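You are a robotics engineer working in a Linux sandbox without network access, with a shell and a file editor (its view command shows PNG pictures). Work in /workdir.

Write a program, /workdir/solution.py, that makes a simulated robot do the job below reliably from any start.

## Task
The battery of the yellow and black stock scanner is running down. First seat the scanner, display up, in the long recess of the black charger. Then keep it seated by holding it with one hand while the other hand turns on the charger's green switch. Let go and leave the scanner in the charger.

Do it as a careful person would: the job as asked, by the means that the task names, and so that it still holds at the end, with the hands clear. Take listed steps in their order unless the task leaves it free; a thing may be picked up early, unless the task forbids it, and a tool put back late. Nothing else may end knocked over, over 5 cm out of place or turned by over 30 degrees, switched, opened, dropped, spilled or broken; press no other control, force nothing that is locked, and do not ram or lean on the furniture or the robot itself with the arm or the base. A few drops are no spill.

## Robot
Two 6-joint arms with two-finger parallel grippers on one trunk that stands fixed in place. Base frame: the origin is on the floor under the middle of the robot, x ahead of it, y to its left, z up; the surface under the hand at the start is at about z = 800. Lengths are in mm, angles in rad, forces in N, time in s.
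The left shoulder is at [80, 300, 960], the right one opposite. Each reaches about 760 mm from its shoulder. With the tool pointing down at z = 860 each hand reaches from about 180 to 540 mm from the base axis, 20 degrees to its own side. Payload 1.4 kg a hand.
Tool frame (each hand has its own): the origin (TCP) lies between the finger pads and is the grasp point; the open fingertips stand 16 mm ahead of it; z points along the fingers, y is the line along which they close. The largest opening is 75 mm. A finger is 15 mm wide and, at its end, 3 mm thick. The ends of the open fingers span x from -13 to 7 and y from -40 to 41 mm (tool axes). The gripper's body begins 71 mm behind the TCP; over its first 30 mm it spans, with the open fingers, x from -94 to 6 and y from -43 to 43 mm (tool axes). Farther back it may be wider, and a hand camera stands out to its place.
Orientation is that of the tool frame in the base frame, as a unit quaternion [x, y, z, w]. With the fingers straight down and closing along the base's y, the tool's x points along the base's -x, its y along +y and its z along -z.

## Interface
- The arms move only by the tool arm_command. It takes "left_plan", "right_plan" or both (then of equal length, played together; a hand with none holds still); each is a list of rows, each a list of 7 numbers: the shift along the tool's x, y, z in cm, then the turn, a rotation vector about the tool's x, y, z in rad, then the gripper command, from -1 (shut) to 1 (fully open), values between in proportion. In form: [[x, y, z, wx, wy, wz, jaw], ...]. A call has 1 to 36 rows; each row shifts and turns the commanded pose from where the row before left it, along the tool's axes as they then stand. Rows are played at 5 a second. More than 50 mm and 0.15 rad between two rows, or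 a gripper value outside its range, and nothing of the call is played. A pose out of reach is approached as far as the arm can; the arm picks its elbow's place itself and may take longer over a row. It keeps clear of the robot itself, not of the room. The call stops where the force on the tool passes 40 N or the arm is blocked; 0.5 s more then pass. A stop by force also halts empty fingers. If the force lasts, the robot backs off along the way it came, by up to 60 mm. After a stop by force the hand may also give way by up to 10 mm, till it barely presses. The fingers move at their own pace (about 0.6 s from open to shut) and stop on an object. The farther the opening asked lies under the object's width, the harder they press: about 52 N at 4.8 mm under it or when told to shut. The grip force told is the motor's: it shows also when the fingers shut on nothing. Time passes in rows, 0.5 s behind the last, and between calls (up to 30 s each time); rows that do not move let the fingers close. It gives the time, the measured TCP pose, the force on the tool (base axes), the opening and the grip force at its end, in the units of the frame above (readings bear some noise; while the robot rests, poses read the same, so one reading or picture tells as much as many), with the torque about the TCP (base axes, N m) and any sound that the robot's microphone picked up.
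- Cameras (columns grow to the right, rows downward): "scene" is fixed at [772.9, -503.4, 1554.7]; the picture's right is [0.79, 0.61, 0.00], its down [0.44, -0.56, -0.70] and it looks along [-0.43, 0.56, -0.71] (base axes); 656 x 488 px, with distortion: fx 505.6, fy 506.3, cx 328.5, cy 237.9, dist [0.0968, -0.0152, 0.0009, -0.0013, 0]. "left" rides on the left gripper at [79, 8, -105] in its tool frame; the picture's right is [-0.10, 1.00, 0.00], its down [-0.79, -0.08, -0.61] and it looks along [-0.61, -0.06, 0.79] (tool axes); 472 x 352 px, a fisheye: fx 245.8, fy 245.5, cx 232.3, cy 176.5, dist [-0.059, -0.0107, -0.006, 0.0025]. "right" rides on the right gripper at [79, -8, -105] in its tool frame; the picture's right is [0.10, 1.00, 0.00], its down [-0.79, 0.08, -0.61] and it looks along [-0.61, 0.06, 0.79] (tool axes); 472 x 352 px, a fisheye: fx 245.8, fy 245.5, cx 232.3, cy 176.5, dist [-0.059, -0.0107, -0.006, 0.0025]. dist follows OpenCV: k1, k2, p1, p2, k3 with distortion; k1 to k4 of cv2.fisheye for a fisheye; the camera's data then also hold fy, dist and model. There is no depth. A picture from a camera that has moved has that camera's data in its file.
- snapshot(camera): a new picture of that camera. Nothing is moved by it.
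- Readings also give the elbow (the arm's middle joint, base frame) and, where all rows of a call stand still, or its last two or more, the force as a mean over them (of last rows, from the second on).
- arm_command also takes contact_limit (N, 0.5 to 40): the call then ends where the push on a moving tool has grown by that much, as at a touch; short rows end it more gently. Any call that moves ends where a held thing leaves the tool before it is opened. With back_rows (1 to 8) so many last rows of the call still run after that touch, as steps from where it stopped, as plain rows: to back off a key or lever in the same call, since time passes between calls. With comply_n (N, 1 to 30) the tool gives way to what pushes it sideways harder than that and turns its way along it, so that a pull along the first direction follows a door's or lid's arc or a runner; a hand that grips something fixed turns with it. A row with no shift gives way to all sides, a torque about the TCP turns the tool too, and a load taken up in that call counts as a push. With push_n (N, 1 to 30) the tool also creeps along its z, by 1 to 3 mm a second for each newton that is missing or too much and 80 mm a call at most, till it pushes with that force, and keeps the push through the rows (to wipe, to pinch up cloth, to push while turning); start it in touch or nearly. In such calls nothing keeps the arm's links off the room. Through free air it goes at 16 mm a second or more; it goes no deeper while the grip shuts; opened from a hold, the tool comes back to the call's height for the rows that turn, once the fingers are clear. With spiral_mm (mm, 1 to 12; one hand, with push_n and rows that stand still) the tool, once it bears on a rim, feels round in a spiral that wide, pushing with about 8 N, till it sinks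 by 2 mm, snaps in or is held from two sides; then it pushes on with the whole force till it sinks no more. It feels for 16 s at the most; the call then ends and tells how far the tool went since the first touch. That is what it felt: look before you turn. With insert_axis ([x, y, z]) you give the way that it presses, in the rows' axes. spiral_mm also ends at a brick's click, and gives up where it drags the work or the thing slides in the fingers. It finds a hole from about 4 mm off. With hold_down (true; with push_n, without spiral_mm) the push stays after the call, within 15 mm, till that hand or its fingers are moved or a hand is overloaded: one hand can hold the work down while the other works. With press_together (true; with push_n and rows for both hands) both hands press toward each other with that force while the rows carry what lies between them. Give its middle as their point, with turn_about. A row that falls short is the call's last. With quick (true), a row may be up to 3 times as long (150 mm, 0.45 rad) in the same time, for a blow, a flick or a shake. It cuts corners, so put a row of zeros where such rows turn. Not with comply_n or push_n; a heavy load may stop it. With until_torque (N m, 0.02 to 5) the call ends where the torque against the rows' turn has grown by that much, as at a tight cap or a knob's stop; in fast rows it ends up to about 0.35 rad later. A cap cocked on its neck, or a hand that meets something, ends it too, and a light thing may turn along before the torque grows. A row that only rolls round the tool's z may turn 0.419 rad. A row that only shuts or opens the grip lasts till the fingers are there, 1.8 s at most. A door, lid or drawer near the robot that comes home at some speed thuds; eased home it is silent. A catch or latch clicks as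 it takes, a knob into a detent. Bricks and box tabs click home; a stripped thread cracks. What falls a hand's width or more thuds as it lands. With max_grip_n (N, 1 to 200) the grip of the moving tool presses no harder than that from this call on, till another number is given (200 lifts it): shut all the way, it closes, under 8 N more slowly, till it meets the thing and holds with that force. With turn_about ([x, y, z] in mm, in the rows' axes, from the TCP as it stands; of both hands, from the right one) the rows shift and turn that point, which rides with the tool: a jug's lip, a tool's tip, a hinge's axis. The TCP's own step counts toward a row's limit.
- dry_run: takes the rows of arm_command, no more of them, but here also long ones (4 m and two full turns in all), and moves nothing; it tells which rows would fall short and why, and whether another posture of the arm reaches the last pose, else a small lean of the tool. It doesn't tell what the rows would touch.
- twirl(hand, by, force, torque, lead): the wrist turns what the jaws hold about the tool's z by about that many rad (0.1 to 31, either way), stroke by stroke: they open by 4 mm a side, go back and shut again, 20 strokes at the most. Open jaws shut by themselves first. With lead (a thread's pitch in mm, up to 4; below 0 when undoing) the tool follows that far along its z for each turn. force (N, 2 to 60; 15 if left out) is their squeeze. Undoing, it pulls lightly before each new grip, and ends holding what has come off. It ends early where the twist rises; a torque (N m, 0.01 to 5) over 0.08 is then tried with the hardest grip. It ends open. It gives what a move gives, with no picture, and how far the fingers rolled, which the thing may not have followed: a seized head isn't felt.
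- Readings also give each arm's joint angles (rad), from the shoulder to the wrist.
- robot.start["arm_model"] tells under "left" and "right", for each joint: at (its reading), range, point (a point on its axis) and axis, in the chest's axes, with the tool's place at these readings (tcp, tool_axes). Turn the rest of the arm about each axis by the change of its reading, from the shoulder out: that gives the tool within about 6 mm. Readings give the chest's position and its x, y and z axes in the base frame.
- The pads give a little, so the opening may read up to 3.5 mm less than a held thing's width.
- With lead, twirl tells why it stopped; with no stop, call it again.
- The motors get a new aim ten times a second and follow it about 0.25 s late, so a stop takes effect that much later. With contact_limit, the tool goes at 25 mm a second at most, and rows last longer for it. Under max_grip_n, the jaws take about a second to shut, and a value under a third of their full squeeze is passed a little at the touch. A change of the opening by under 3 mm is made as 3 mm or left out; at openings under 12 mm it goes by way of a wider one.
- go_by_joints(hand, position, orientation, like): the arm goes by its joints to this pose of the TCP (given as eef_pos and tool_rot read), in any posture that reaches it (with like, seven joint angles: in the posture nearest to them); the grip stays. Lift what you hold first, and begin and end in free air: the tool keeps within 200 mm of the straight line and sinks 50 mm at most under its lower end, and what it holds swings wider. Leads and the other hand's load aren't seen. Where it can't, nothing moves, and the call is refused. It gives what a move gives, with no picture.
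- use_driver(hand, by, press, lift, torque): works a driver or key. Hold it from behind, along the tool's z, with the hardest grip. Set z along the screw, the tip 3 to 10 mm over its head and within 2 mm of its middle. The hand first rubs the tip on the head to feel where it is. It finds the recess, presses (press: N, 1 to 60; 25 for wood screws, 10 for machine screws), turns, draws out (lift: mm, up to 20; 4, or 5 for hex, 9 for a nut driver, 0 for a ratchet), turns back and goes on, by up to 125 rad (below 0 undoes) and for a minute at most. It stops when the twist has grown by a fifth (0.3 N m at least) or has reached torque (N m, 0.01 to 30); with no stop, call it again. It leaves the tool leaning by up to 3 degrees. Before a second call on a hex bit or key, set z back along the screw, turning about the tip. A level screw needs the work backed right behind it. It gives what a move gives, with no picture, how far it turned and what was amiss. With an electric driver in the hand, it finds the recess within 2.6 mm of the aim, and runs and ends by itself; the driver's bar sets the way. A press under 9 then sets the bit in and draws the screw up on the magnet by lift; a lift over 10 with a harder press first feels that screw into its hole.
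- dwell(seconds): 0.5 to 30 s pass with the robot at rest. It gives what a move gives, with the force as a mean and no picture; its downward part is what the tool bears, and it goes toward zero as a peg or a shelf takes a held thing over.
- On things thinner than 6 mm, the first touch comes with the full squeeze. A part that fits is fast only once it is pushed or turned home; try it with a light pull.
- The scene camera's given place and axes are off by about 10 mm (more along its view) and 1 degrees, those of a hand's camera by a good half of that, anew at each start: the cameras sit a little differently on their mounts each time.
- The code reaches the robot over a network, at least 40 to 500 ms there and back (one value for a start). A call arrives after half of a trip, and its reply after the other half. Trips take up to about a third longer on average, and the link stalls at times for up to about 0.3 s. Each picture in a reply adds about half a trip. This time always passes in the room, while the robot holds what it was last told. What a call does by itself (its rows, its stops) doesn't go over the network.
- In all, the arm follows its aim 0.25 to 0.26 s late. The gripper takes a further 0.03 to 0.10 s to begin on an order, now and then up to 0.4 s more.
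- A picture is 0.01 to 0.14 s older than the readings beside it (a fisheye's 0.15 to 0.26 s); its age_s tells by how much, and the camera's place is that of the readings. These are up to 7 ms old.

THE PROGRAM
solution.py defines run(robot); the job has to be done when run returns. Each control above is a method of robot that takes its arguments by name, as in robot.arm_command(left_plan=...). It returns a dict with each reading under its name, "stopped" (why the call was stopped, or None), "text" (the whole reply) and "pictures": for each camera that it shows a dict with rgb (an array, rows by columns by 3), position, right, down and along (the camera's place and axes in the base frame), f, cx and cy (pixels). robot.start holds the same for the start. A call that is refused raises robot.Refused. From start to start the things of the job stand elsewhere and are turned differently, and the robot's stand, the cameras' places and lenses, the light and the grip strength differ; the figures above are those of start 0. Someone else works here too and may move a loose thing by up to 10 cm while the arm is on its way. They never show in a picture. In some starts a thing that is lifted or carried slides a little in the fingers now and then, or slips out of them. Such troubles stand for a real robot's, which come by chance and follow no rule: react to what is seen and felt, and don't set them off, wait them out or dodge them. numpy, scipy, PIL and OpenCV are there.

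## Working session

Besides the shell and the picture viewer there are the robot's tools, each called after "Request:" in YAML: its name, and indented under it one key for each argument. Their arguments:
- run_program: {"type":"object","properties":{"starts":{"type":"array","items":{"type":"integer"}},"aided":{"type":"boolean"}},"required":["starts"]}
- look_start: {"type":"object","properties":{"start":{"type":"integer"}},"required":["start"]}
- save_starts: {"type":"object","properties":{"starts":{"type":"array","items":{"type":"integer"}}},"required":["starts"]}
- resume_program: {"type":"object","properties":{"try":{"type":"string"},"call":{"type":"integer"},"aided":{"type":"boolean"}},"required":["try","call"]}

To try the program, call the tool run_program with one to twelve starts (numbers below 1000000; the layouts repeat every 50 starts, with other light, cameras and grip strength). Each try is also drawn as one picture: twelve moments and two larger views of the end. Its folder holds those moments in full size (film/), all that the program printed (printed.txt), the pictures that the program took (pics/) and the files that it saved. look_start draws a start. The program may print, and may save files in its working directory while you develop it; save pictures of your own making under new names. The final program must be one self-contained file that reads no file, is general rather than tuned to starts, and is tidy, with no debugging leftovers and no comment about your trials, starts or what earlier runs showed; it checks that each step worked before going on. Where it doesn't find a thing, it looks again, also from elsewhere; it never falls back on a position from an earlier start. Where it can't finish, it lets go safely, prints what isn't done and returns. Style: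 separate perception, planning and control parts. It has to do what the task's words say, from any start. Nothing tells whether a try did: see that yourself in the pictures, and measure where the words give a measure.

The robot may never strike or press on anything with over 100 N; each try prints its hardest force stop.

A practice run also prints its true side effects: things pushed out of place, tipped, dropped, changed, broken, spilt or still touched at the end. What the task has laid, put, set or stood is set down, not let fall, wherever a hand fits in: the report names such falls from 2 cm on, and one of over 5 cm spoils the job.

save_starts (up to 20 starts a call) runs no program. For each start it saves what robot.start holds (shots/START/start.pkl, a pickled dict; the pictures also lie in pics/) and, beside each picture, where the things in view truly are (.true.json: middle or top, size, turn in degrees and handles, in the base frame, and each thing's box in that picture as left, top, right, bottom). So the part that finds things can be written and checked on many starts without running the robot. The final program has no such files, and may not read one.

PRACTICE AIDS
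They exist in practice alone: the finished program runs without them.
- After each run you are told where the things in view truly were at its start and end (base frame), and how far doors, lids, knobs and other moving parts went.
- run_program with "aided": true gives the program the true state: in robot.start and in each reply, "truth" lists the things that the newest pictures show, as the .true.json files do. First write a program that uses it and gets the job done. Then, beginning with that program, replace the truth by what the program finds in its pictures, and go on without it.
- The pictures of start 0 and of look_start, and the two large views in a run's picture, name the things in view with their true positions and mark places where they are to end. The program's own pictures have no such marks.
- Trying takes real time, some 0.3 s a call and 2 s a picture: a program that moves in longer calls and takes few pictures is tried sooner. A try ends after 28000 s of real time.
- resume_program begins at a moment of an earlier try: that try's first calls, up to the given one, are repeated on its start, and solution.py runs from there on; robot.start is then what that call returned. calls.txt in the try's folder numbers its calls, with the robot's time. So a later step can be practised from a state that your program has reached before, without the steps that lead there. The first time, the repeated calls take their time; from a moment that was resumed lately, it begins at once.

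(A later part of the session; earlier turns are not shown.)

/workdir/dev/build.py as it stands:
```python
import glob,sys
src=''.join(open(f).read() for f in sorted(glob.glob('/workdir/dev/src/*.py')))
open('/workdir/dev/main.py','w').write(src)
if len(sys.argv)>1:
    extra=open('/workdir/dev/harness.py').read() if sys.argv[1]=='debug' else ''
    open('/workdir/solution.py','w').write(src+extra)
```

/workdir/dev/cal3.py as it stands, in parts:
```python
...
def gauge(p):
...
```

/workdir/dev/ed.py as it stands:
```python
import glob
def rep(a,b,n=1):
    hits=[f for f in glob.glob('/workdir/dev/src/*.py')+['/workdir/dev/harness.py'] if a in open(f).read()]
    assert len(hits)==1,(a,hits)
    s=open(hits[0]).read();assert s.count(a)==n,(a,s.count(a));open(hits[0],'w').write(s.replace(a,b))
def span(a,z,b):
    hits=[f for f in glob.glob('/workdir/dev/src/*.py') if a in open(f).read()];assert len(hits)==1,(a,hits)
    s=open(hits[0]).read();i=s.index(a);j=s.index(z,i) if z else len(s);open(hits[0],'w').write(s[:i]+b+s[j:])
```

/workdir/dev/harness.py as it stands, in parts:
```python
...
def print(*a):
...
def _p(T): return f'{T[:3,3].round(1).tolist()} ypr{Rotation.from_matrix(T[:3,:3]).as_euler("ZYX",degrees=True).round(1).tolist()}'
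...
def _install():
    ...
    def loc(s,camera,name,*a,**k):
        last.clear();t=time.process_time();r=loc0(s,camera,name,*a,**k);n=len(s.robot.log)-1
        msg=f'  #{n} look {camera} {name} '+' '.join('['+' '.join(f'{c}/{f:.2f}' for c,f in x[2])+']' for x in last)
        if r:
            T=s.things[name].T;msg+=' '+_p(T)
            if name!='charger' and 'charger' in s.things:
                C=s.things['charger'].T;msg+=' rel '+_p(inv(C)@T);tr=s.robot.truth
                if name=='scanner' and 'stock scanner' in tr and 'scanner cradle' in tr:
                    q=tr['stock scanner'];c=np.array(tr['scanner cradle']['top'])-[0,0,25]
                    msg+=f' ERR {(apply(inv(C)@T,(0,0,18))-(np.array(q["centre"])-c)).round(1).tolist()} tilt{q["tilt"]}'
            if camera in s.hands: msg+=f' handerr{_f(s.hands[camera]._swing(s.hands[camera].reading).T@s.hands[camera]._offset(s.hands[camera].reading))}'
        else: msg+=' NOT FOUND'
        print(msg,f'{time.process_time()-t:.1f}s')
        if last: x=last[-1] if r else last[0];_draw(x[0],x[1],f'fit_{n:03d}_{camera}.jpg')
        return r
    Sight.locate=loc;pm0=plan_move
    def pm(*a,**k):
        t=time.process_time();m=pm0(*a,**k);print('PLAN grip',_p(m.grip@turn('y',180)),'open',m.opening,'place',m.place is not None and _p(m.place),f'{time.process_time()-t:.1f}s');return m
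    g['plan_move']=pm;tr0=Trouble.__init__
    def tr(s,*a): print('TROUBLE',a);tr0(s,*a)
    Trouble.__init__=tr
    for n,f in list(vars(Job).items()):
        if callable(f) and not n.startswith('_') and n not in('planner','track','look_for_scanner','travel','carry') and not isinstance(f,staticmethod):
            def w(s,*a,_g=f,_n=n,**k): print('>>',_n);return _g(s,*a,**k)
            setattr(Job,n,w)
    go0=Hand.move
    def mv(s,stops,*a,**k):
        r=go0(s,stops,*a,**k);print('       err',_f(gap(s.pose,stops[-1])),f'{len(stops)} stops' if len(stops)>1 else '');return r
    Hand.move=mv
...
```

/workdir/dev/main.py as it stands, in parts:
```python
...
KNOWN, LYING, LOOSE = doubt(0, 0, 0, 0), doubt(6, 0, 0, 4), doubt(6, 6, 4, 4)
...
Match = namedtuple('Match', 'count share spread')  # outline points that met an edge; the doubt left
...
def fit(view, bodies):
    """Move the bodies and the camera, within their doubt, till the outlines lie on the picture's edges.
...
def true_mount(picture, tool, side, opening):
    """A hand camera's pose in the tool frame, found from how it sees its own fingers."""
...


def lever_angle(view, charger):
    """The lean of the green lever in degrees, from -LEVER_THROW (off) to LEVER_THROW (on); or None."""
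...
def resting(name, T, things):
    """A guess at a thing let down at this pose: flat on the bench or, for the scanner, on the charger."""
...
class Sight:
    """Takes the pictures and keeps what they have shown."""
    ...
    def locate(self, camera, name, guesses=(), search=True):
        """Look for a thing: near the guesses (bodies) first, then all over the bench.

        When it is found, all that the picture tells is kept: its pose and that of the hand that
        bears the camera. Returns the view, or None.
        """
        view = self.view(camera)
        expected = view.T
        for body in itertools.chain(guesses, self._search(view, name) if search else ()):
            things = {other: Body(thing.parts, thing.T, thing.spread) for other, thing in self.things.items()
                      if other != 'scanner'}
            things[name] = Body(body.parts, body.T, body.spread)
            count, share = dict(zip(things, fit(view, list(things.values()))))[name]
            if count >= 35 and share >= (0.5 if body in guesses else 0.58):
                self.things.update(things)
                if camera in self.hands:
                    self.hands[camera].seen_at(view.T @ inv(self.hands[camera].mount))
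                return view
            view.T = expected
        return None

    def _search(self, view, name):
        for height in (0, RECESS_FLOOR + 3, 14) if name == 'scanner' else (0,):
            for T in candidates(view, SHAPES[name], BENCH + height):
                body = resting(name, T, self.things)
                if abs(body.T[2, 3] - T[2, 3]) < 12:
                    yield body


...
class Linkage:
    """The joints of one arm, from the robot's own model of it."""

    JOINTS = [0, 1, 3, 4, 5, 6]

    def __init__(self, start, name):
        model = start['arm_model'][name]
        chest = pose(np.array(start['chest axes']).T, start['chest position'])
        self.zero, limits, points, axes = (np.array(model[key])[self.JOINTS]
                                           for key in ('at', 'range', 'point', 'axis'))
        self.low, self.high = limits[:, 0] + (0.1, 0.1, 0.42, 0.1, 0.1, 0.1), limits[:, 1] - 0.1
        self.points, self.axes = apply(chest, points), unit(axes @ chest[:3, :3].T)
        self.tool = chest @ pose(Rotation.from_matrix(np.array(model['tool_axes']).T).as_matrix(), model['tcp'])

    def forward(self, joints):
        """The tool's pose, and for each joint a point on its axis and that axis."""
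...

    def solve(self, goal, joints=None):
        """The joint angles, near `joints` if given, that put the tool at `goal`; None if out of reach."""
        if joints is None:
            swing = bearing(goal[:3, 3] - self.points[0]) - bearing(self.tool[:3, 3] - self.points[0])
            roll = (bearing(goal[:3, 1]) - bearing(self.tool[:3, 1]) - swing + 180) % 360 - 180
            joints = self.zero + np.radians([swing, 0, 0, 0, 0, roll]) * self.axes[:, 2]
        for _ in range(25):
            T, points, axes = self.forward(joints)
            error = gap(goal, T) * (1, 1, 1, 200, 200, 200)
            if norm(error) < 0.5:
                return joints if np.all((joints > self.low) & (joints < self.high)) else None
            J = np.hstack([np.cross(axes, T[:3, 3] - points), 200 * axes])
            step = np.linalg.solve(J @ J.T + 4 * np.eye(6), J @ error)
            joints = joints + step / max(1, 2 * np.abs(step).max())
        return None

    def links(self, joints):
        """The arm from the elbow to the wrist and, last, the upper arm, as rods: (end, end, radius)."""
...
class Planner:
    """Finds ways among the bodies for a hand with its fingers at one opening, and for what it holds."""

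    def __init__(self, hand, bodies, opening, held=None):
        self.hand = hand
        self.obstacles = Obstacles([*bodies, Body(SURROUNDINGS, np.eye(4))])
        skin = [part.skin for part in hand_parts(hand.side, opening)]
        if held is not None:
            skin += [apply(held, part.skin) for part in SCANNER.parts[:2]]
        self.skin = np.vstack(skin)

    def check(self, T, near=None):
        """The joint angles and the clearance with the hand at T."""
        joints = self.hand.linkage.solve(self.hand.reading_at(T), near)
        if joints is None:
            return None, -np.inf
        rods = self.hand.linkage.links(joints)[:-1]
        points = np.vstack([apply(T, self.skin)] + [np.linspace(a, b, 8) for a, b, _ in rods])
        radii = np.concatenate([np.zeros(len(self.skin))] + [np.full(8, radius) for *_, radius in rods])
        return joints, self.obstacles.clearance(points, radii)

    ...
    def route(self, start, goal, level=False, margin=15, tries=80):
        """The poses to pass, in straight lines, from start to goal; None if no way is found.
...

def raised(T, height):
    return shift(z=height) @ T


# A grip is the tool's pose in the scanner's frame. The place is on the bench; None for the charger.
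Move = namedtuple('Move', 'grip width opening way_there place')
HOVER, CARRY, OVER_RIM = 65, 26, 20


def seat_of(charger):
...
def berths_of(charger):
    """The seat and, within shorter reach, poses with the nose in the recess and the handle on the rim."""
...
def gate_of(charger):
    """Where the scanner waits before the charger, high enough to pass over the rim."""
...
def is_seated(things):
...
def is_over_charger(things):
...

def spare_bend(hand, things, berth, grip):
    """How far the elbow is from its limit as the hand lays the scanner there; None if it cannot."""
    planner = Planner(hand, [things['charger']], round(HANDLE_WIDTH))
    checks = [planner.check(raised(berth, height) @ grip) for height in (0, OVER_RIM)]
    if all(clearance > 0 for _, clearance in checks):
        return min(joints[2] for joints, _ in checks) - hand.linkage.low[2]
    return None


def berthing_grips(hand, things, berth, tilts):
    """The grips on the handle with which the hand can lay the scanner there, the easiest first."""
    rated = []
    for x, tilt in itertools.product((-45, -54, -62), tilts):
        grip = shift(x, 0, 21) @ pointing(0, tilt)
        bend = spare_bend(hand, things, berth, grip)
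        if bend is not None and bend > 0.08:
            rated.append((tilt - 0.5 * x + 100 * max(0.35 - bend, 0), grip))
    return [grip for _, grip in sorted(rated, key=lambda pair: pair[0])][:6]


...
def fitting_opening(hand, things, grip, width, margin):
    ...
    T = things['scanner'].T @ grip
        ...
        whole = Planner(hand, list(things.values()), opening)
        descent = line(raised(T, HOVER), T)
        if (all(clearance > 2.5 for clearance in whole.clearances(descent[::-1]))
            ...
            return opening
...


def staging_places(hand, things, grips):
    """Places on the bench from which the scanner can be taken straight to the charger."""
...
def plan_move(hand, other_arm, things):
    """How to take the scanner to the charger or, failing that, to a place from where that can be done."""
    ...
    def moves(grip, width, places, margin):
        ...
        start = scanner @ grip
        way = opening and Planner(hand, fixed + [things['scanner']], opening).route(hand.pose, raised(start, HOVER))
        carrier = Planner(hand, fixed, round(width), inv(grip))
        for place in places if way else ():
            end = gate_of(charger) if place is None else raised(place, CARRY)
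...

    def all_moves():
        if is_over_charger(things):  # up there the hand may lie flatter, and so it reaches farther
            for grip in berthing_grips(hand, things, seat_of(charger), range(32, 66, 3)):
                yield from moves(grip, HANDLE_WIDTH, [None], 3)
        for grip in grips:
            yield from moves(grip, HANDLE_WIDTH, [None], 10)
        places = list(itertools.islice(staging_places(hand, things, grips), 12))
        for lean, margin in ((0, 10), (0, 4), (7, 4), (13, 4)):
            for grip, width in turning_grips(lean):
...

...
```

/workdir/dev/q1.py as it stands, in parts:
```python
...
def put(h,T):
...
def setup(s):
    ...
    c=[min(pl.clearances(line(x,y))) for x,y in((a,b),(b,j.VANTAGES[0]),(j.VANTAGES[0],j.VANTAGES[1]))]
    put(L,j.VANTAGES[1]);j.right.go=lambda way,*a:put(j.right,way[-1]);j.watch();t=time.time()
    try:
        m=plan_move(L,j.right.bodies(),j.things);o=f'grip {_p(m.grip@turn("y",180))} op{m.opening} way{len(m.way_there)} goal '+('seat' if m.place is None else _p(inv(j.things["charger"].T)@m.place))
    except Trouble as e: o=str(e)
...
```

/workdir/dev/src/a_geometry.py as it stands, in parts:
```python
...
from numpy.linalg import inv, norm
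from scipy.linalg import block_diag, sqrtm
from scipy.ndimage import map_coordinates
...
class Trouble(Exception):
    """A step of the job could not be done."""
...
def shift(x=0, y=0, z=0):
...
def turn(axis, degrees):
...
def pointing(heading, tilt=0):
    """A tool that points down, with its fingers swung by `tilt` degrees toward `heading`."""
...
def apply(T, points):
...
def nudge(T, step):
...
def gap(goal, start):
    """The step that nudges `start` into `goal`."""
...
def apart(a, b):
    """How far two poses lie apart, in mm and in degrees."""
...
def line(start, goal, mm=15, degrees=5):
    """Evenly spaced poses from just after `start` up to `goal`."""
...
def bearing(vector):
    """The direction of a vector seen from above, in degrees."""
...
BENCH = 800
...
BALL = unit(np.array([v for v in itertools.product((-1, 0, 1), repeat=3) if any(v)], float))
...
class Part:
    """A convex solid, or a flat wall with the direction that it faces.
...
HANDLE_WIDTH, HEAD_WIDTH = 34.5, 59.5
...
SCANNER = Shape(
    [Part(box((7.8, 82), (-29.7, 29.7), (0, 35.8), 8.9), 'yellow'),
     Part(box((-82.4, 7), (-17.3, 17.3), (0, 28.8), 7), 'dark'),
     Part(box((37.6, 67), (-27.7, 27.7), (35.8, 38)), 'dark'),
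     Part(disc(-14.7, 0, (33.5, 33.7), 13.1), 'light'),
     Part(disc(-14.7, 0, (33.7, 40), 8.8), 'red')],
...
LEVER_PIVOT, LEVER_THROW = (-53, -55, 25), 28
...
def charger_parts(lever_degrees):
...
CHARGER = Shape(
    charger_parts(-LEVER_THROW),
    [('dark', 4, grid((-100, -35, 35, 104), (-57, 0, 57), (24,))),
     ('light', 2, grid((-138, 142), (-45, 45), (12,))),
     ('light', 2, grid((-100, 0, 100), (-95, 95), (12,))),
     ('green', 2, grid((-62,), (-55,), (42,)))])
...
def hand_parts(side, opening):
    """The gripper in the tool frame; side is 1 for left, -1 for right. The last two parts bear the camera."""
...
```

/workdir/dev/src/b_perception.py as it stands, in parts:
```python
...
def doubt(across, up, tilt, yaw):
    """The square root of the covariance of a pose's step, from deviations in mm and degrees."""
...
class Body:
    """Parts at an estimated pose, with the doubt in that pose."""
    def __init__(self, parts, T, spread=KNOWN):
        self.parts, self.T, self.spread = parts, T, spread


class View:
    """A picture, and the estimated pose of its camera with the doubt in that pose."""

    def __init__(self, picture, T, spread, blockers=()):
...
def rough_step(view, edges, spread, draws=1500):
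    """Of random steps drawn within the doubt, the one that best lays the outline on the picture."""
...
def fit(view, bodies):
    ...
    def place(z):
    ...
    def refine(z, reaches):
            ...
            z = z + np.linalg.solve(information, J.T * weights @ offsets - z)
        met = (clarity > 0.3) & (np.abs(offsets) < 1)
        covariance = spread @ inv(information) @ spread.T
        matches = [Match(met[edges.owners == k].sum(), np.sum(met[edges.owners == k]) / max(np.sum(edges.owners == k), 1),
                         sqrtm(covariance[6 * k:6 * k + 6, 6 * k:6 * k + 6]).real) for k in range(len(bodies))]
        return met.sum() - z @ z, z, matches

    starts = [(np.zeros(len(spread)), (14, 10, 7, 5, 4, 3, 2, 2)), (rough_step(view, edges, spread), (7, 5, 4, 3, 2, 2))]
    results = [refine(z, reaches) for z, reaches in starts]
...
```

```bash
cd /workdir/dev && cp -r src src_v2 && cat > /tmp/e1.py <<'P'
import sys;sys.path.insert(0,'/workdir/dev')
from ed import *
# ---- perception
span("        met = (clarity > 0.3)","    starts = [",'''        met = (clarity > 0.3) & (np.abs(offsets) < 1)
        left_over = np.linalg.cholesky(spread @ inv(information) @ spread.T + 1e-13 * np.eye(len(z)))
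        return met.sum() - z @ z, z, met, edges.owners, left_over

''')
span("    starts = [",None,'''    results = [refine(np.zeros(len(spread)), (14, 10, 7, 5, 4, 3, 2, 2)),
               refine(rough_step(view, edges, spread), (7, 5, 4, 3, 2, 2))]
    _, z, met, owners, covariance = max(results, key=lambda result: result[0])
    place(z)
    return [Match(met[owners == k].sum(), met[owners == k].sum() / max(np.sum(owners == k), 1),
                  np.linalg.cholesky(covariance[6 * k:6 * k + 6, 6 * k:6 * k + 6] + 1e-12 * np.eye(6)))
            for k in range(len(bodies))]


''')
rep('''        left_over = np.linalg.cholesky(spread @ inv(information) @ spread.T + 1e-13 * np.eye(len(z)))
        return met.sum() - z @ z, z, met, edges.owners, left_over
''','''        return met.sum() - z @ z, z, met, edges.owners, spread @ inv(information) @ spread.T
''')
rep("from scipy.linalg import block_diag, sqrtm","from scipy.linalg import block_diag")
span("        view = self.view(camera)\n        expected","    def _search",'''        view = self.view(camera)
        expected, found = view.T, []
        for body in itertools.chain(guesses, self._search(view, name) if search else ()):
            things = {other: thing.copy() for other, thing in self.things.items() if other != 'scanner'}
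            things[name], view.T = body.copy(), expected
            matches = dict(zip(things, fit(view, list(things.values()))))
            count, share, things[name].spread = matches[name]
            anchor = matches.get('charger', matches[name])
            if count >= 35 and share >= (0.44 if body in guesses else 0.56) and anchor.holds():
                found.append((share, things, view.T))
                if share >= 0.6:
                    break
        if not found:
            return None
        _, things, view.T = max(found, key=lambda finding: finding[0])
        self.things.update(things)
        if camera in self.hands:
            self.hands[camera].seen_at(view.T @ inv(self.hands[camera].mount))
        return view

''')
rep("and anchor.holds():","and (anchor.share > 0.55 or anchor.count < 20):")
rep('''            if count >= 35 and share >= (0.44 if body in guesses else 0.56) and (anchor.share > 0.55 or anchor.count < 20):
''','''            anchored = anchor.share > 0.55 or anchor.count < 20
            if anchored and count >= 35 and share >= (0.44 if body in guesses else 0.56):
''')
rep('''        self.parts, self.T, self.spread = parts, T, spread

''','''        self.parts, self.T, self.spread = parts, T, spread

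    def copy(self):
        return Body(self.parts, self.T, self.spread)

''')
rep("for c,f in x[2])","for c,f,_ in x[2])")
# ---- planning
rep('''    def solve(self, goal, joints=None):
        """The joint angles, near `joints` if given, that put the tool at `goal`; None if out of reach."""
        if joints is None:''','''    def torques(self, joints, load):
        """What the joints must give, in N mm, for the hand to push with this load."""
        T, points, axes = self.forward(joints)
        return np.cross(axes, apply(T, load.point) - points) @ load.force

    def solve(self, goal, joints=None, spare=1):
        """The joint angles, near `joints` if given, that put the tool at `goal`; None if out of reach.

        They keep a `spare` share of the usual distance from their limits.
        """
        if joints is None:''')
rep('''        self.low, self.high = limits[:, 0] + (0.1, 0.1, 0.42, 0.1, 0.1, 0.1), limits[:, 1] - 0.1
''','''        self.low, self.high = limits.T
''')
rep('''    JOINTS = [0, 1, 3, 4, 5, 6]
''','''    JOINTS = [0, 1, 3, 4, 5, 6]
    ELBOW = 2
    SPARE = np.array([0.1, 0.1, 0.42, 0.1, 0.1, 0.1])  # a nearly straight elbow is hard to steer
''')
rep('''                return joints if np.all((joints > self.low) & (joints < self.high)) else None
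''','''                room = np.minimum(joints - self.low, self.high - joints)
                return joints if np.all(room > spare * self.SPARE) else None
''')
rep('''    def __init__(self, hand, bodies, opening, held=None):
        self.hand = hand
''','''    def __init__(self, hand, bodies, opening, held=None, spare=1):
        self.hand, self.spare = hand, spare
''')
rep("self.hand.linkage.solve(self.hand.reading_at(T), near)","self.hand.linkage.solve(self.hand.reading_at(T), near, self.spare)")
rep('''def raised(T, height):
    return shift(z=height) @ T
''','''def raised(T, height):
    return shift(z=height) @ T


def backed(T, height):
    """A tool's pose raised, and drawn back by half as much as its fingers lean."""
    return shift(*(-0.5 * height * T[:2, 2]), height) @ T
''')
rep("descent = line(raised(T, HOVER), T)","descent = line(backed(T, HOVER), T)")
rep("route(hand.pose, raised(start, HOVER))","route(hand.pose, backed(start, HOVER))")
span("def spare_bend","def berthing_grips",'''def elbow_bend(hand, things, berth, grip):
    """The least bend of the elbow as the hand lays the scanner there; 0 if it cannot."""
    planner = Planner(hand, [things['charger']], round(HANDLE_WIDTH), spare=0.8)
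    checks = [planner.check(raised(berth, height) @ grip) for height in (0, OVER_RIM)]
    if all(clearance > 0 for _, clearance in checks):
        return min(joints[Linkage.ELBOW] for joints, _ in checks)
    return 0


''')
rep('''        bend = spare_bend(hand, things, berth, grip)
        if bend is not None and bend > 0.08:
            rated.append((tilt - 0.5 * x + 100 * max(0.35 - bend, 0), grip))''','''        bend = elbow_bend(hand, things, berth, grip)
        if bend > 0.53:
            rated.append((tilt - 0.5 * x + 100 * max(0.8 - bend, 0), grip))''')
rep("'grip width opening way_there place')","'grip width opening way_there places')")
rep("# A grip is the tool's pose in the scanner's frame. The place is on the bench; None for the charger.","# A grip is the tool's pose in the scanner's frame. The places are on the bench; none for the charger.")
span("        for place in places if way else ():","    def all_moves",'''        for k, end in enumerate([raised(place, CARRY) for place in places] or [gate_of(charger)]):
            if way and ((not places and is_over_charger(things))
                        or carrier.route(raised(start, CARRY), end @ grip, level=True, tries=40)):
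                yield Move(grip, width, opening, way, places[k:])

''')
rep("HANDLE_WIDTH, [None], 3)","HANDLE_WIDTH, [], 3)")
rep("HANDLE_WIDTH, [None], 10)","HANDLE_WIDTH, [], 10)")
rep("        for lean, margin in ((0, 10), (0, 4), (7, 4), (13, 4)):","        for lean, margin in ((0, 10), (0, 4), (7, 4), (13, 4)) if places else ():")
rep("m.place is not None and _p(m.place)","m.places and _p(m.places[0])")
P
python3 /tmp/e1.py && cat > src/e_control.py <<'P'
# ======================================================================================
# Control
# ======================================================================================

# A force that the hand exerts (N, base axes) at a point (tool frame).
Load = namedtuple('Load', 'force point')
NO_LOAD = Load((0, 0, 0), (0, 0, 0))
SCANNER_WEIGHT, SCANNER_MIDDLE = 2.0, (15, 0, 17)


class Hand:
    """One arm with its gripper. Poses are true poses: the known error of the readings is taken out.

    The joints are soft, so their aim is set ahead of the wanted angles: by what the load bends them,
    by what friction holds them back (the drag), and by the rest that the readings have shown (the strain).
    """

    STIFFNESS = 1000 * np.array([80, 80, 80, 10, 10, 10])
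    MOST_DRAG = 0.001 * np.array([2.5, 10, 7, 5, 5, 4])

    def __init__(self, robot, readings, name):
        self.robot, self.readings, self.name = robot, readings, name
        self.side = 1 if name == 'left' else -1
        self.linkage = Linkage(readings, name)
        self.jaw, self.heard_click = 1.0, False
        self.aim, self.load, self.drag, self.strain = self.reading, NO_LOAD, np.zeros(6), np.zeros(6)
        self.error = np.zeros(6)  # in axes that swing with the shoulder
        self.spread = doubt(6, 6, 3.5, 3.5)
        self.mount = true_mount(readings['pictures'][name], self.reading, self.side, self.opening)

    @property
    def reading(self):
        rotation = Rotation.from_quat(self.readings[f'{self.name}_tool_rot'])
        return pose(rotation.as_matrix(), self.readings[f'{self.name}_eef_pos'])

    @property
    def pose(self):
        return nudge(self.reading, self._offset(self.reading))

    @property
    def joints(self):
        return np.array(self.readings[f'{self.name}_joint angles'])[Linkage.JOINTS]

    @property
    def opening(self):
        return max(0, round(self.readings[f'{self.name}_opening']))

    @property
    def parts(self):
        return hand_parts(self.side, self.opening)

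    def bodies(self):
        rods = [Part(np.vstack([a + radius * BALL, b + radius * BALL]))
                for a, b, radius in self.linkage.links(self.joints)]
        return [Body(self.parts, self.pose), Body(rods, np.eye(4))]

    def _swing(self, T):
        return np.kron(np.eye(2), turn('z', bearing(T[:3, 3] - self.linkage.points[0]))[:3, :3])

    def _offset(self, T):
        """The step from the reading to the true pose near T. The arm droops as it reaches out."""
        reach = norm((T[:3, 3] - self.linkage.points[0])[:2])
        return self._swing(T) @ (self.error + (0, 0, -0.04 * max(reach - 330, 0), 0, 0, 0))

    def reading_at(self, T):
        return nudge(T, -self._offset(T))

    def seen_at(self, T):
        self.error = self.error + self._swing(T).T @ gap(T, self.pose)
        self.spread = doubt(6, 6, 1.5, 1.5)

    def _angles(self, T, near):
        """The joint angles at which the readings would give T."""
        joints = self.linkage.solve(T, near, spare=0)
        if joints is None:
            raise Trouble(f'a pose is out of reach of the {self.name} hand')
        return joints

    def _bend(self, joints, load):
        return self.linkage.torques(joints, load) / self.STIFFNESS

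    def _play(self, aims):
        """Pass through the aims, one a row; returns why the arm was stopped, or None."""
        for first in range(0, len(aims), 36):
            batch = aims[first:first + 36]
            steps = [gap(inv(a) @ b, np.eye(4)) for a, b in zip([self.aim] + batch, batch)]
            plan = [[*map(float, step / (10, 10, 10, 1, 1, 1)), self.jaw] for step in steps]
            try:
                reply = self.robot.arm_command(**{f'{self.name}_plan': plan})
            except self.robot.Refused as refusal:
                return f'refused: {refusal}'
            self.readings.update(reply)
            self.heard_click = 'click' in str(reply.get('heard'))
            fell_short = any('out of reach' in key for key in reply)
            if reply['stopped'] or fell_short:
                self.aim = self.reading
                return reply['stopped'] or 'out of reach'
            self.aim = batch[-1]
        return None

    def _path(self, stops, pace):
        """Readings and joint angles along straight lines through the poses, easing in and out of each."""
        here = self.reading
        joints = self._angles(here, self.joints)
        for stop in stops:
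            start, whole = here, gap(self.reading_at(stop), here)
            swing = np.abs(self._angles(self.reading_at(stop), joints) - joints).max()
            count = max(int(np.ceil(1.5 * max(norm(whole[:3]), 220 * norm(whole[3:]), 150 * swing) / pace)), 1)
            for share in np.linspace(0, 1, count + 1)[1:]:
                here = nudge(start, whole * share ** 2 * (3 - 2 * share))
                joints = self._angles(here, joints)
                yield here, joints

    def move(self, stops, pace=22, load=None, slack=False):
        """Go through the poses at up to `pace` mm a row; returns why the arm was stopped, or None.

        On the way the hand takes up the new `load`, and with `slack` it gives up its strain.
        """
        load, before = load or self.load, self._angles(self.reading, self.joints)
        strain = self._angles(self.aim, before) - before - self._bend(before, self.load) - self.drag
        path, aims, last, drag = list(self._path(stops, pace)), [self.aim], before, self.drag
        for k, (T, joints) in enumerate(path, 1):
            share = k / len(path)
            drag, last = np.clip(drag + 4 * (joints - last), -self.MOST_DRAG, self.MOST_DRAG), joints
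            lead = (drag + (1 - share) * self._bend(joints, self.load) + share * self._bend(joints, load)
                    + strain * (1 - share * slack))
            ahead = gap(self.linkage.forward(joints + lead)[0], self.linkage.forward(joints)[0])
            aims += line(aims[-1], nudge(T, ahead), max(1.5 * pace, 12), 8)
        stopped = self._play(aims[1:] + aims[-1:] * 2)
        overrun = self._angles(self.reading, self.joints) - last
        self.load, self.drag = load, np.clip(drag - overrun, -self.MOST_DRAG, self.MOST_DRAG)
        return stopped

    def go(self, stops, pace=22, within=None, load=None, slack=False):
        """Move and, if asked, make up for what is missing till the hand is within so many mm."""
        stopped = self.move(stops, pace, load, slack)
        for _ in range(3 if within else 0):
            far, turned = apart(self.pose, stops[-1])
            if stopped or (far < within and turned < within / 2):
                break
            stopped = self.move(stops[-1:], pace)
        if stopped:
            raise Trouble(f'the {self.name} hand was stopped: {stopped}')

    def exert(self, load):
        self.go([self.pose], 6, load=load, slack=True)

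    def set_fingers(self, opening):
        self.jaw = opening / 37.5 - 1
        self._play([self.aim] * 3)


class Job:
    """The steps of the job."""

    VANTAGES = [shift(330, 130, 1020) @ pointing(-25, 35), shift(330, 160, 1030) @ pointing(30, 36),
                shift(280, 70, 980) @ pointing(-20, 18), shift(400, 60, 1000) @ pointing(-10, 35),
                shift(280, 220, 980) @ pointing(20, 18)]

    def __init__(self, robot):
        readings = dict(robot.start)
        self.left, self.right = Hand(robot, readings, 'left'), Hand(robot, readings, 'right')
        self.sight = Sight(robot, {'left': self.left, 'right': self.right})
        self.things = self.sight.things
        self.held = None  # the scanner's pose in the left tool's frame while it is gripped
        self.seated = self.switched = False

    def planner(self, hand):
        other = self.right if hand is self.left else self.left
        carrying = hand is self.left and self.held is not None
        bodies = [body for name, body in self.things.items() if not (carrying and name == 'scanner')]
        return Planner(hand, bodies + other.bodies(), hand.opening, self.held if carrying else None, spare=0.5)

    def travel(self, hand, goals):
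        """Take an empty hand to the first of the goals to which there is a free way; returns whether there is."""
        planner = self.planner(hand)
        way = next(filter(None, (planner.route(hand.pose, goal) for goal in goals)), None)
        if way and apart(way[-1], hand.pose)[0] > 20:
            hand.go(way, slack=True)
        return bool(way)

    # Looking

    def tour(self):
        """Take the left hand to one vantage after another, pausing at each."""
        return (vantage for vantage in self.VANTAGES if self.travel(self.left, [vantage, raised(vantage, 40)]))

    def survey(self):
        """Find the charger, then the gauge."""
        self.left.go([shift(-20, -40, 60) @ self.left.pose])
        for _ in self.tour():
            if 'charger' not in self.things:
                self.sight.locate('scene', 'charger')
                seen = self.things.pop('charger', None)
                guesses = [Body(seen.parts, seen.T, doubt(20, 0, 0, 0.7))] if seen else []
                if self.sight.locate('left', 'charger', guesses):
                    self.things['charger'].spread = KNOWN
            elif self.sight.locate('left', 'gauge') or self.sight.locate('scene', 'gauge'):
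                self.things['gauge'].spread = doubt(3, 0, 0, 1)
                break
        if 'charger' not in self.things:
            raise Trouble('the charger was not found')

    def watch(self):
        """Bring the right hand to where its camera sees the charger and the bench before it."""
        charger = self.things['charger'].T
        if not self.travel(self.right, [charger @ shift(x, -160, 160) @ pointing(heading, 36)
                                        for x, heading in ((-85, 75), (-110, 68), (-130, 65), (-160, 55))]):
            raise Trouble('the right hand finds no place to watch from')

    def look_for_scanner(self, camera):
        guesses = []
        if 'scanner' in self.things:
            last = self.things['scanner'].T
            guesses = [resting('scanner', last, self.things)]
            if guesses[0].spread is LOOSE:
                guesses.insert(0, Body(SCANNER.parts, last, LOOSE))
        return self.sight.locate(camera, 'scanner', guesses)

    def find_scanner(self, cameras):
        for _ in itertools.chain([None], self.tour()):
            if any(self.look_for_scanner(camera) for camera in cameras):
                self.seated = is_seated(self.things)
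                return
        raise Trouble('the scanner was not found')

    def track(self):
        """Measure with both hands' cameras how the scanner lies in the fingers; returns whether it was seen."""
        self.things['scanner'] = Body(SCANNER.parts, self.left.pose @ self.held, LOOSE)
        seen = False
        for camera in ('left', 'right', 'scene'):
            if not (seen and camera == 'scene'):
                seen = bool(self.sight.locate(camera, 'scanner', [self.things['scanner']], False)) or seen
        if seen:
            self.held = inv(self.left.pose) @ self.things['scanner'].T
        self.seated = seen and is_seated(self.things)
        return seen

    def read_lever(self):
        """The lever's lean as a camera sees it, or None."""
        charger = self.things['charger'].T
        for camera in ('right', 'scene', 'left'):
            view = self.sight.locate(camera, 'charger', [Body(charger_parts(None), charger)], False)
            angle = view and lever_angle(view, charger)
            if angle is not None:
                self.things['charger'].parts = charger_parts(np.sign(angle) * LEVER_THROW)
                return angle
        self.things['charger'].parts = CHARGER.parts
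        return None

    # The left hand

    def bearing_up(self, newtons):
        """The load with which the hand pulls the held scanner up or, below zero, pushes it down."""
        return Load((0, 0, newtons), apply(self.held, SCANNER_MIDDLE))

    def close_on(self, width):
        self.left.set_fingers(0)
        if not -3.5 < self.left.opening - width < 7:
            raise Trouble('the fingers did not close on the scanner')
        self.held = inv(self.left.pose) @ self.things['scanner'].T

    def grasp(self, move):
        """Come down on the scanner in stages, looking before each, and grip it."""
        self.left.set_fingers(move.opening)
        self.left.go(move.way_there, slack=True)
        planned = self.things['scanner'].T
        for height, within in ((HOVER, 4), (36, 3), (0, 2)):
            if not any(self.look_for_scanner(camera) for camera in ('left', 'right')):
                raise Trouble('the scanner is no longer under the hand')
            far, turned = apart(self.things['scanner'].T, planned)
            if far > 20 or turned > 10:
                raise Trouble('the scanner has moved')
            self.left.go([backed(self.things['scanner'].T @ move.grip, height)], 10, within)
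        self.close_on(move.width)

    def lift(self):
        self.seated = False
        height = OVER_RIM if is_over_charger(self.things) else CARRY
        self.left.go([raised(self.left.pose, height)], 8, 6, self.bearing_up(SCANNER_WEIGHT))
        self.track()

    def carry(self, goals, within):
        """Take the scanner, without lifting it any higher, to the first goal with a free way; returns that."""
        planner = self.planner(self.left)
        for margin, goal in itertools.product((15, 8, 3), goals):
            way = planner.route(self.left.pose, goal @ inv(self.held), True, margin)
            if way:
                self.left.go(way, 16, within)
                return goal
        raise Trouble('there is no free way for the scanner')

    def set_down(self, goal):
        """Lower the scanner till it touches, then let its support take the weight."""
        self.left.go([goal @ inv(self.held)], 6)
        self.left.go([goal @ inv(self.held)], 6, load=self.bearing_up(-0.5))

    def press_home(self):
        """Slide the scanner toward its seat under a light push till it has sunk in."""
        seat = seat_of(self.things['charger'].T)
        for _ in range(4):
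            if not self.track() or self.seated:
                return
            miss = gap(seat, self.things['scanner'].T)
            goal = nudge(self.things['scanner'].T, miss * (1.5, 1.5, 0.5, 0.5, 0.5, 1))
            self.left.go([goal @ inv(self.held)], 4, load=self.bearing_up(-1))

    def open_fingers(self):
        """Take the push off the scanner and open just enough to free it."""
        if self.held is not None:
            self.left.exert(NO_LOAD)
            self.things['scanner'].T, self.held = self.left.pose @ self.held, None
        self.left.set_fingers(min(max(self.left.opening + 13, 48), 75))

    def withdraw(self):
        self.left.go([backed(self.left.pose, HOVER + 10)], 12, load=NO_LOAD, slack=True)

    def hover(self, aim, tolerance, passes):
        """Bring the scanner, by sight, within so many mm of the pose that `aim` gives; returns whether it is."""
        for count in range(passes):
            goal = self.carry([aim()], tolerance)
            seen = self.track()
            far, turned = apart(self.things['scanner'].T, goal)
            if seen and max(far, 2 * turned) < tolerance * (1 + 0.2 * count):
                return True
        return False

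    def berth(self):
        """The seat or, if the hand does not reach that with its grip, a pose half way in."""
        for berth in berths_of(self.things['charger'].T):
            if elbow_bend(self.left, self.things, berth, inv(self.held)):
                return berth
        raise Trouble('the recess is out of reach with this grip')

    def insert(self):
        if not is_over_charger(self.things):
            self.hover(lambda: gate_of(self.things['charger'].T), 6, 3)
        if not self.hover(lambda: raised(self.berth(), OVER_RIM), 2.5, 7):
            raise Trouble('the scanner cannot be brought over the recess')
        berth = self.berth()
        self.set_down(berth)
        if apart(berth, seat_of(self.things['charger'].T))[0] < 1:
            self.press_home()

    def seat_scanner(self):
        """Bring the scanner into the recess, if need be by way of other places, and hold it down there."""
        for _ in range(5):
            self.find_scanner(('left', 'right', 'scene'))
            move = plan_move(self.left, self.right.bodies(), self.things)
            self.grasp(move)
            if move.places:
                self.lift()
                self.set_down(raised(self.carry([raised(place, CARRY) for place in move.places], 6), -CARRY))
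            elif not is_seated(self.things):
                self.lift()
                self.insert()
            self.open_fingers()  # so that it settles flat
            if not move.places and self.look_for_scanner('right') and is_seated(self.things):
                self.close_on(move.width)
                self.left.exert(self.bearing_up(-2))
                return
            self.withdraw()
        raise Trouble('the scanner does not go into the recess')

    # The right hand

    def push_lever(self):
        """Push the lever over with the shut fingertips; returns whether it clicked."""
        pivot = self.things['charger'].T @ shift(*LEVER_PIVOT)
        attitude = pointing(50, 50) @ turn('z', 90) @ shift(4.8, -2.9, -16)

        def tip_at(x, y=0, z=0):
            return pivot @ shift(x, 4 + y, 18 + z) @ attitude

        self.right.set_fingers(0)
        if not self.travel(self.right, [tip_at(-45, -25, 25)]):
            raise Trouble('the right hand finds no way to the switch')
        for stop in (tip_at(-35, -5, 5), tip_at(-26), tip_at(-26)):
            self.sight.locate('right', 'charger', [self.things['charger']], False)
            self.right.go([stop], 10, within=1.5)
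        clicked = False
        for _ in range(10):
            tip = (inv(pivot) @ self.right.pose @ inv(attitude))[0, 3]
            if tip > 0 or clicked or self.right.move([tip_at(min(tip + 12, 5))], 4):
                break
            clicked = self.right.heard_click
        self.right.go([self.right.pose @ shift(z=-4)], 8, slack=True)
        self.right.go([self.right.pose @ shift(z=-46)], 8)
        return clicked

    def switch_on(self):
        for _ in range(3):
            if not (self.track() and self.seated):
                raise Trouble('the held scanner is not seated')
            clicked = self.push_lever()
            self.watch()
            angle = self.read_lever()
            self.switched = clicked if angle is None else angle > LEVER_THROW / 2
            if self.switched:
                return
        raise Trouble('the switch does not go over')

    # The whole job

    def let_go(self):
        """Free the left hand, after lowering onto what is below any scanner that it still holds."""
        if self.held is not None and self.left.opening > HANDLE_WIDTH / 2:
            planner, start = self.planner(self.left), self.left.pose
            depth = next((d for d in range(0, 100, 2) if planner.check(raised(start, -d))[1] < 1), 0)
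            if depth:
                self.left.move([raised(start, -depth)], 5)
        self.open_fingers()
        if self.left.pose[2, 3] < BENCH + 2 * HOVER - 30:
            self.withdraw()

    def attempt(self):
        self.watch()
        self.seat_scanner()
        if not self.switched:
            self.switch_on()
        self.let_go()
        self.travel(self.left, self.VANTAGES)
        self.find_scanner(('right', 'left', 'scene'))
        if not self.seated:
            raise Trouble('the scanner has left its seat')

    def work(self):
        """Do the job. After a mishap, let go and go on from how the things then lie."""
        self.survey()
        for left_over in reversed(range(8)):
            try:
                return self.attempt()
            except Trouble:
                self.let_go()
                if not left_over:
                    raise


def run(robot):
    job = Job(robot)
    try:
        job.work()
    except Trouble as trouble:
        undone = [step for step, done in (('seating the scanner', job.seated), ('switching on', job.switched))
                  if not done]
        print(f'Not done: {" and ".join(undone) or "the last check"}, because {trouble}.')
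    else:
        print('Done: the scanner is seated and the charger is on.')
P
sed -i "s/n not in('planner','track','look_for_scanner','travel','carry')/n not in('planner','track','look_for_scanner','travel','carry','bearing_up','berth','tour')/" harness.py
python3 build.py debug && sed -i 's/m.place is None else _p(inv(j.things\["charger"\].T)@m.place)/not m.places else _p(inv(j.things["charger"].T)@m.places[0])/; s/j.right.go=lambda way,\*a:/j.right.go=lambda way,*a,**k:/' q1.py && time python3 q1.py | cut -c1-170
```

```text
0 -1 [ 10.  49. 110.] sc [313.0, 248.0, 800.0] [-82.0, the hand finds no way to the scanner 40.4
1 38 [ 39.  88. 148.] sc [341.0, 87.0, 800.0] [-77.0, grip [-45.0, 0.0, 21.0] [0.0, -48.0, 0.0] op64 way1 goal seat 0.3
2 18 [ 34.  78. 148.] sc [313.0, -8.0, 800.0] [-22.0, grip [-34.0, 0.0, 22.0] [0.0, -0.0, 0.0] op64 way1 goal [-225.0, 0.0, 0.0] [0.0, 0.0, 0.0] 0.6
3 37 [ 37.  82. 148.] sc [305.0, 197.0, 800.0] [-130.0, grip [-34.0, 0.0, 22.0] [0.0, -0.0, 0.0] op64 way1 goal [-225.0, 0.0, 0.0] [0.0, 0.0, 0.0] 0.6
4 18 [ 33.  76. 148.] sc [533.0, 209.0, 800.0] [-22.0, grip [-45.0, 0.0, 21.0] [0.0, -44.0, 0.0] op64 way1 goal seat 0.6
5 40 [ 42.  90. 148.] sc [329.0, 105.0, 800.0] [168.0, grip [-34.0, 0.0, 22.0] [180.0, -0.0, 0.0] op64 way1 goal [-260.0, 0.0, 0.0] [25.0, 0.0, 0.0] 0.7
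6 39 [ 43.  91. 148.] sc [386.0, 85.0, 800.0] [-74.0, grip [-45.0, 0.0, 21.0] [0.0, -48.0, 0.0] op64 way1 goal seat 0.3
7 6 [ 17.  54. 148.] sc [416.0, 150.0, 800.0] [111.0, the hand finds no way to the scanner 18.5
8 37 [ 37.  82. 148.] sc [408.0, 117.0, 800.0] [168.0, grip [-34.0, 0.0, 22.0] [180.0, -0.0, 0.0] op64 way1 goal [-225.0, 0.0, 0.0] [25.0, 0.0, 0.0] 0.6
9 20 [ 35.  76. 148.] sc [380.0, 108.0, 800.0] [-86.0, grip [-45.0, 0.0, 21.0] [0.0, -44.0, 0.0] op64 way1 goal seat 0.3
10 45 [ 49.  99. 148.] sc [314.0, 61.0, 800.0] [-110.0, grip [-62.0, 0.0, 21.0] [0.0, -51.0, 0.0] op64 way1 goal seat 0.8
11 19 [ 34.  78. 148.] sc [437.0, 73.0, 800.0] [-49.0, grip [-45.0, 0.0, 21.0] [0.0, -44.0, 0.0] op64 way1 goal seat 0.3
12 17 [ 33.  77. 148.] sc [306.0, -40.0, 800.0] [32.0, grip [-34.0, 0.0, 22.0] [0.0, -0.0, 0.0] op64 way1 goal [-225.0, 0.0, 0.0] [0.0, 0.0, 0.0] 0.5
13 2 [ 13.  52. 110.] sc [322.0, 123.0, 800.0] [107.0, the hand finds no way to the scanner 25.3
14 42 [ 48.  96. 148.] sc [525.0, 102.0, 800.0] [-51.0, grip [-62.0, 0.0, 21.0] [0.0, -51.0, 0.0] op64 way1 goal seat 0.8
15 -1 [ 10.  50. 110.] sc [335.0, 112.0, 800.0] [41.0, the hand finds no way to the scanner 41.2
16 -1 [ 10.  50. 110.] sc [527.0, 92.0, 800.0] [-100.0, the hand finds no way to the scanner 8.7
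17 42 [ 48.  97. 148.] sc [359.0, 161.0, 800.0] [172.0, grip [-34.0, 0.0, 22.0] [180.0, -0.0, 0.0] op64 way1 goal [-225.0, 0.0, 0.0] [25.0, 0.0, 0.0] 1.0
18 -1 [ 10.  48. 110.] sc [484.0, 143.0, 800.0] [-154.0, the hand finds no way to the scanner 14.2
19 39 [ 39.  84. 148.] sc [411.0, 137.0, 800.0] [-26.0, grip [-45.0, 0.0, 21.0] [0.0, -38.0, 0.0] op64 way1 goal seat 0.2
20 5 [ 18.  56. 148.] sc [352.0, 195.0, 800.0] [128.0, the hand finds no way to the scanner 16.4
21 37 [ 40.  85. 148.] sc [354.0, 89.0, 800.0] [54.0, grip [-54.0, 0.0, 21.0] [0.0, -32.0, 0.0] op64 way1 goal seat 0.2
22 19 [ 34.  78. 148.] sc [286.0, 151.0, 800.0] [160.0, grip [-34.0, 0.0, 22.0] [180.0, -0.0, 0.0] op64 way1 goal [-225.0, 0.0, 0.0] [25.0, 0.0, 0.0] 0.5
23 5 [ 16.  54. 148.] sc [590.0, 205.0, 800.0] [108.0, the hand finds no way to the scanner 6.8
24 17 [ 32.  76. 148.] sc [395.0, 235.0, 800.0] [-80.0, grip [-34.0, 0.0, 22.0] [0.0, -0.0, 0.0] op64 way1 goal [-225.0, 0.0, 0.0] [0.0, 0.0, 0.0] 0.5
25 5 [ 16.  54. 148.] sc [323.0, 208.0, 800.0] [-24.0, the hand finds no way to the scanner 14.2
26 -1 [ 10.  50. 110.] sc [293.0, 163.0, 800.0] [64.0, the hand finds no way to the scanner 34.6
27 39 [ 40.  88. 148.] sc [328.0, 19.0, 800.0] [130.0, grip [-34.0, 0.0, 22.0] [180.0, -0.0, 0.0] op64 way1 goal [-260.0, 0.0, 0.0] [25.0, 0.0, 0.0] 0.6
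28 19 [ 34.  77. 148.] sc [398.0, 164.0, 800.0] [132.0, grip [-34.0, 0.0, 22.0] [180.0, -0.0, 0.0] op64 way1 goal [-225.0, 0.0, 0.0] [25.0, 0.0, 0.0] 0.6
29 21 [ 36.  78. 148.] sc [380.0, 163.0, 800.0] [32.0, grip [-45.0, 0.0, 21.0] [0.0, -44.0, 0.0] op64 way1 goal seat 0.2
30 41 [ 48.  97. 148.] sc [369.0, 62.0, 800.0] [-8.0, grip [-54.0, 0.0, 21.0] [0.0, -51.0, 0.0] op64 way1 goal seat 0.7
31 19 [ 34.  78. 148.] sc [370.0, -1.0, 800.0] [56.0, grip [-34.0, 0.0, 22.0] [0.0, -0.0, 0.0] op64 way1 goal [-225.0, 0.0, 0.0] [0.0, 0.0, 0.0] 0.5
32 3 [ 13.  51. 148.] sc [460.0, 90.0, 800.0] [-45.0, the hand finds no way to the scanner 16.6
33 -1 [ 11.  51. 143.] sc [402.0, 33.0, 800.0] [-169.0, grip [-34.0, 0.0, 22.0] [180.0, -0.0, 0.0] op64 way1 goal [-225.0, 0.0, 0.0] [25.0, 0.0, 0.0] 0.8
34 19 [ 34.  77. 148.] sc [367.0, 32.0, 800.0] [5.0, grip [-45.0, 0.0, 21.0] [0.0, -44.0, 0.0] op64 way1 goal seat 0.2
35 43 [ 49.  98. 148.] sc [579.0, 106.0, 800.0] [60.0, grip [-34.0, 0.0, 25.0] [9.0, -34.0, -16.0] op47 way1 goal [-225.0, 0.0, 0.0] [0.0, 0.0, 0.0] 5.2
36 38 [ 39.  88. 148.] sc [437.0, 191.0, 800.0] [-72.0, grip [-45.0, 0.0, 21.0] [0.0, -48.0, 0.0] op64 way1 goal seat 0.2
37 38 [ 38.  83. 148.] sc [517.0, 200.0, 800.0] [-107.0, grip [-34.0, 0.0, 22.0] [0.0, -0.0, 0.0] op64 way1 goal [-225.0, 0.0, 0.0] [0.0, 0.0, 0.0] 0.6
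38 -1 [ 11.  49. 143.] sc [545.0, 227.0, 800.0] [-167.0, grip [-34.0, 0.0, 22.0] [180.0, -18.0, 0.0] op64 way1 goal [-225.0, 0.0, 0.0] [25.0, 0.0, 0.0] 0.8
39 38 [ 40.  85. 148.] sc [380.0, 107.0, 800.0] [-115.0, grip [-45.0, 0.0, 21.0] [0.0, -38.0, 0.0] op64 way1 goal seat 0.2
40 4 [ 15.  53. 143.] sc [344.0, 149.0, 800.0] [142.0, grip [-34.0, 0.0, 22.0] [180.0, -0.0, 0.0] op64 way1 goal [-225.0, 0.0, 0.0] [25.0, 0.0, 0.0] 0.9
41 38 [ 40.  88. 148.] sc [369.0, 67.0, 800.0] [-129.0, grip [-34.0, 0.0, 22.0] [0.0, -0.0, 0.0] op64 way1 goal [-225.0, 0.0, 0.0] [0.0, 0.0, 0.0] 0.8
42 17 [ 32.  75. 148.] sc [426.0, 196.0, 800.0] [-98.0, grip [-34.0, 0.0, 22.0] [180.0, -0.0, 0.0] op64 way1 goal [-225.0, 0.0, 0.0] [25.0, 0.0, 0.0] 1.5
43 35 [ 35.  81. 148.] sc [425.0, 95.0, 800.0] [-143.0, grip [-34.0, 0.0, 22.0] [180.0, -0.0, 0.0] op64 way1 goal [-225.0, 0.0, 0.0] [25.0, 0.0, 0.0] 1.3
44 40 [ 42.  90. 148.] sc [402.0, 85.0, 800.0] [-101.0, grip [-45.0, 0.0, 21.0] [0.0, -48.0, 0.0] op64 way1 goal seat 0.3
45 17 [ 33.  77. 148.] sc [450.0, 27.0, 800.0] [-128.0, grip [-34.0, 0.0, 22.0] [0.0, -0.0, 0.0] op64 way1 goal [-225.0, 0.0, 0.0] [0.0, 0.0, 0.0] 0.8
46 19 [ 34.  78. 148.] sc [403.0, 138.0, 800.0] [85.0, grip [-34.0, 0.0, 22.0] [0.0, -0.0, 0.0] op64 way1 goal [-225.0, 0.0, 0.0] [0.0, 0.0, 0.0] 0.7
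47 17 [ 33.  76. 148.] sc [289.0, 214.0, 800.0] [45.0, grip [-34.0, 0.0, 22.0] [0.0, -0.0, 0.0] op64 way1 goal [-225.0, 0.0, 0.0] [0.0, 0.0, 0.0] 0.7
48 19 [ 34.  77. 148.] sc [410.0, 171.0, 800.0] [42.0, grip [-45.0, 0.0, 21.0] [0.0, -44.0, 0.0] op64 way1 goal seat 0.3
49 -1 [ 11.  51. 110.] sc [265.0, 140.0, 800.0] [-115.0, the hand finds no way to the scanner 40.3
real	5m11.312s
user	5m5.083s
sys	0m5.845s
```

```bash
cd /workdir/dev && python3 - <<'P'
from q1 import *
for s in (7,0):
    j=setup(s);L=j.left;pl=j.planner(L)
    print(_p(j.things['charger'].T),_p(j.things['gauge'].T))
    for v in j.VANTAGES+[shift(330,150,1040)@pointing(35,25)]: print(pl.check(v))
    put(L,j.VANTAGES[1]);j.right.go=lambda way,*a,**k:put(j.right,way[-1]);j.watch()
    print(_p(j.right.pose))
    for b in berths_of(j.things['charger'].T):
        g=berthing_grips(L,j.things,b,(25,32,38,44,48,51));print(len(g))
    g=berthing_grips(L,j.things,berths_of(j.things['charger'].T)[0],(25,32,38,44,48,51))
    print([_p(x) for x in g]); print(len(list(staging_places(L,j.things,g))))
P
```

```text
Traceback (most recent call last):
  File "<stdin>", line 4, in <module>
NameError: name '_p' is not defined. Did you mean: 'np'?
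```

```bash
cd /workdir/dev && python3 - <<'P'
from q1 import *
from q1 import _p
for s in (7,0):
    j=setup(s);L=j.left;pl=j.planner(L)
    print(_p(j.things['charger'].T),_p(j.things['gauge'].T))
    for v in j.VANTAGES+[shift(330,150,1040)@pointing(35,25)]: print(pl.check(v))
    put(L,j.VANTAGES[1]);j.right.go=lambda way,*a,**k:put(j.right,way[-1]);j.watch()
    print(_p(j.right.pose))
    for b in berths_of(j.things['charger'].T):
        g=berthing_grips(L,j.things,b,(25,32,38,44,48,51));print(len(g))
    g=berthing_grips(L,j.things,berths_of(j.things['charger'].T)[0],(25,32,38,44,48,51))
    print([_p(x) for x in g]); print(len(list(staging_places(L,j.things,g))))
P
```

```text
[688.0, 0.0, 800.0] [0.0, 0.0, 0.0] [495.0, 380.0, 800.0] [0.0, 0.0, 0.0]
(array([ 0.59057106, -0.20263925,  1.9188471 ,  0.82007359,  1.65912771,
        0.12685123]), np.float64(162.8785400390625))
(array([ 0.66951591, -0.04926515,  1.7073246 ,  1.22178445,  2.14887562,
        1.1150889 ]), np.float64(148.3561248779297))
(array([0.82162198, 0.06207692, 1.75176727, 1.04608078, 1.7120049 ,
       0.45270717]), np.float64(130.05252075195312))
(array([0.68437076, 0.20021189, 1.57290056, 0.81987237, 1.85461205,
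       0.42969128]), np.float64(142.8785400390625))
(array([ 0.37568404, -0.24083769,  2.02241147,  1.12137475,  1.77720011,
        0.70011917]), np.float64(136.89169311523438))
(array([0.59929641, 0.07360039, 1.50011833, 1.40480337, 1.9774032 ,
       1.17668356]), np.float64(161.15748596191406))
[578.0, -160.0, 960.0] [-112.0, 36.0, -180.0]
5
6
6
['[-54.0, 0.0, 21.0] [180.0, 51.0, 180.0]', '[-62.0, 0.0, 21.0] [180.0, 51.0, 180.0]', '[-62.0, 0.0, 21.0] [180.0, 48.0, 180.0]', '[-45.0, 0.0, 21.0] [180.0, 51.0, 180.0]', '[-54.0, 0.0, 21.0] [180.0, 48.0, 180.0]']
46
[638.0, -100.0, 800.0] [0.0, 0.0, 0.0] [445.0, 280.0, 800.0] [0.0, 0.0, 0.0]
(array([ 0.5899791 , -0.2020935 ,  1.91840014,  0.82005873,  1.65871919,
        0.12623469]), np.float64(113.89427185058594))
(array([ 0.66902967, -0.04905643,  1.70748727,  1.22124099,  2.1486807 ,
        1.11440099]), np.float64(125.90817260742188))
(array([0.82085125, 0.06384759, 1.74898285, 1.04713243, 1.71169673,
       0.45183984]), np.float64(130.05252075195312))
(array([0.68393886, 0.20053531, 1.57288161, 0.81958909, 1.85430937,
       0.42918028]), np.float64(120.7587890625))
(array([ 0.37519724, -0.24024077,  2.021944  ,  1.12127956,  1.77699405,
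        0.69951704]), np.float64(95.44258117675781))
(array([0.59891291, 0.07363531, 1.50056302, 1.40428892, 1.97725351,
       1.17614668]), np.float64(128.5135040283203))
[553.0, -260.0, 960.0] [-105.0, 36.0, 180.0]
0
0
2
[]Traceback (most recent call last):
  File "<stdin>", line 12, in <module>
  File "/workdir/dev/main.py", line 786, in staging_places
    if fitting_opening(hand, {**things, 'scanner': Body(SCANNER.parts, T)}, grips[0], HANDLE_WIDTH, 20):
                                                                            ~~~~~^^^
IndexError: list index out of range
```

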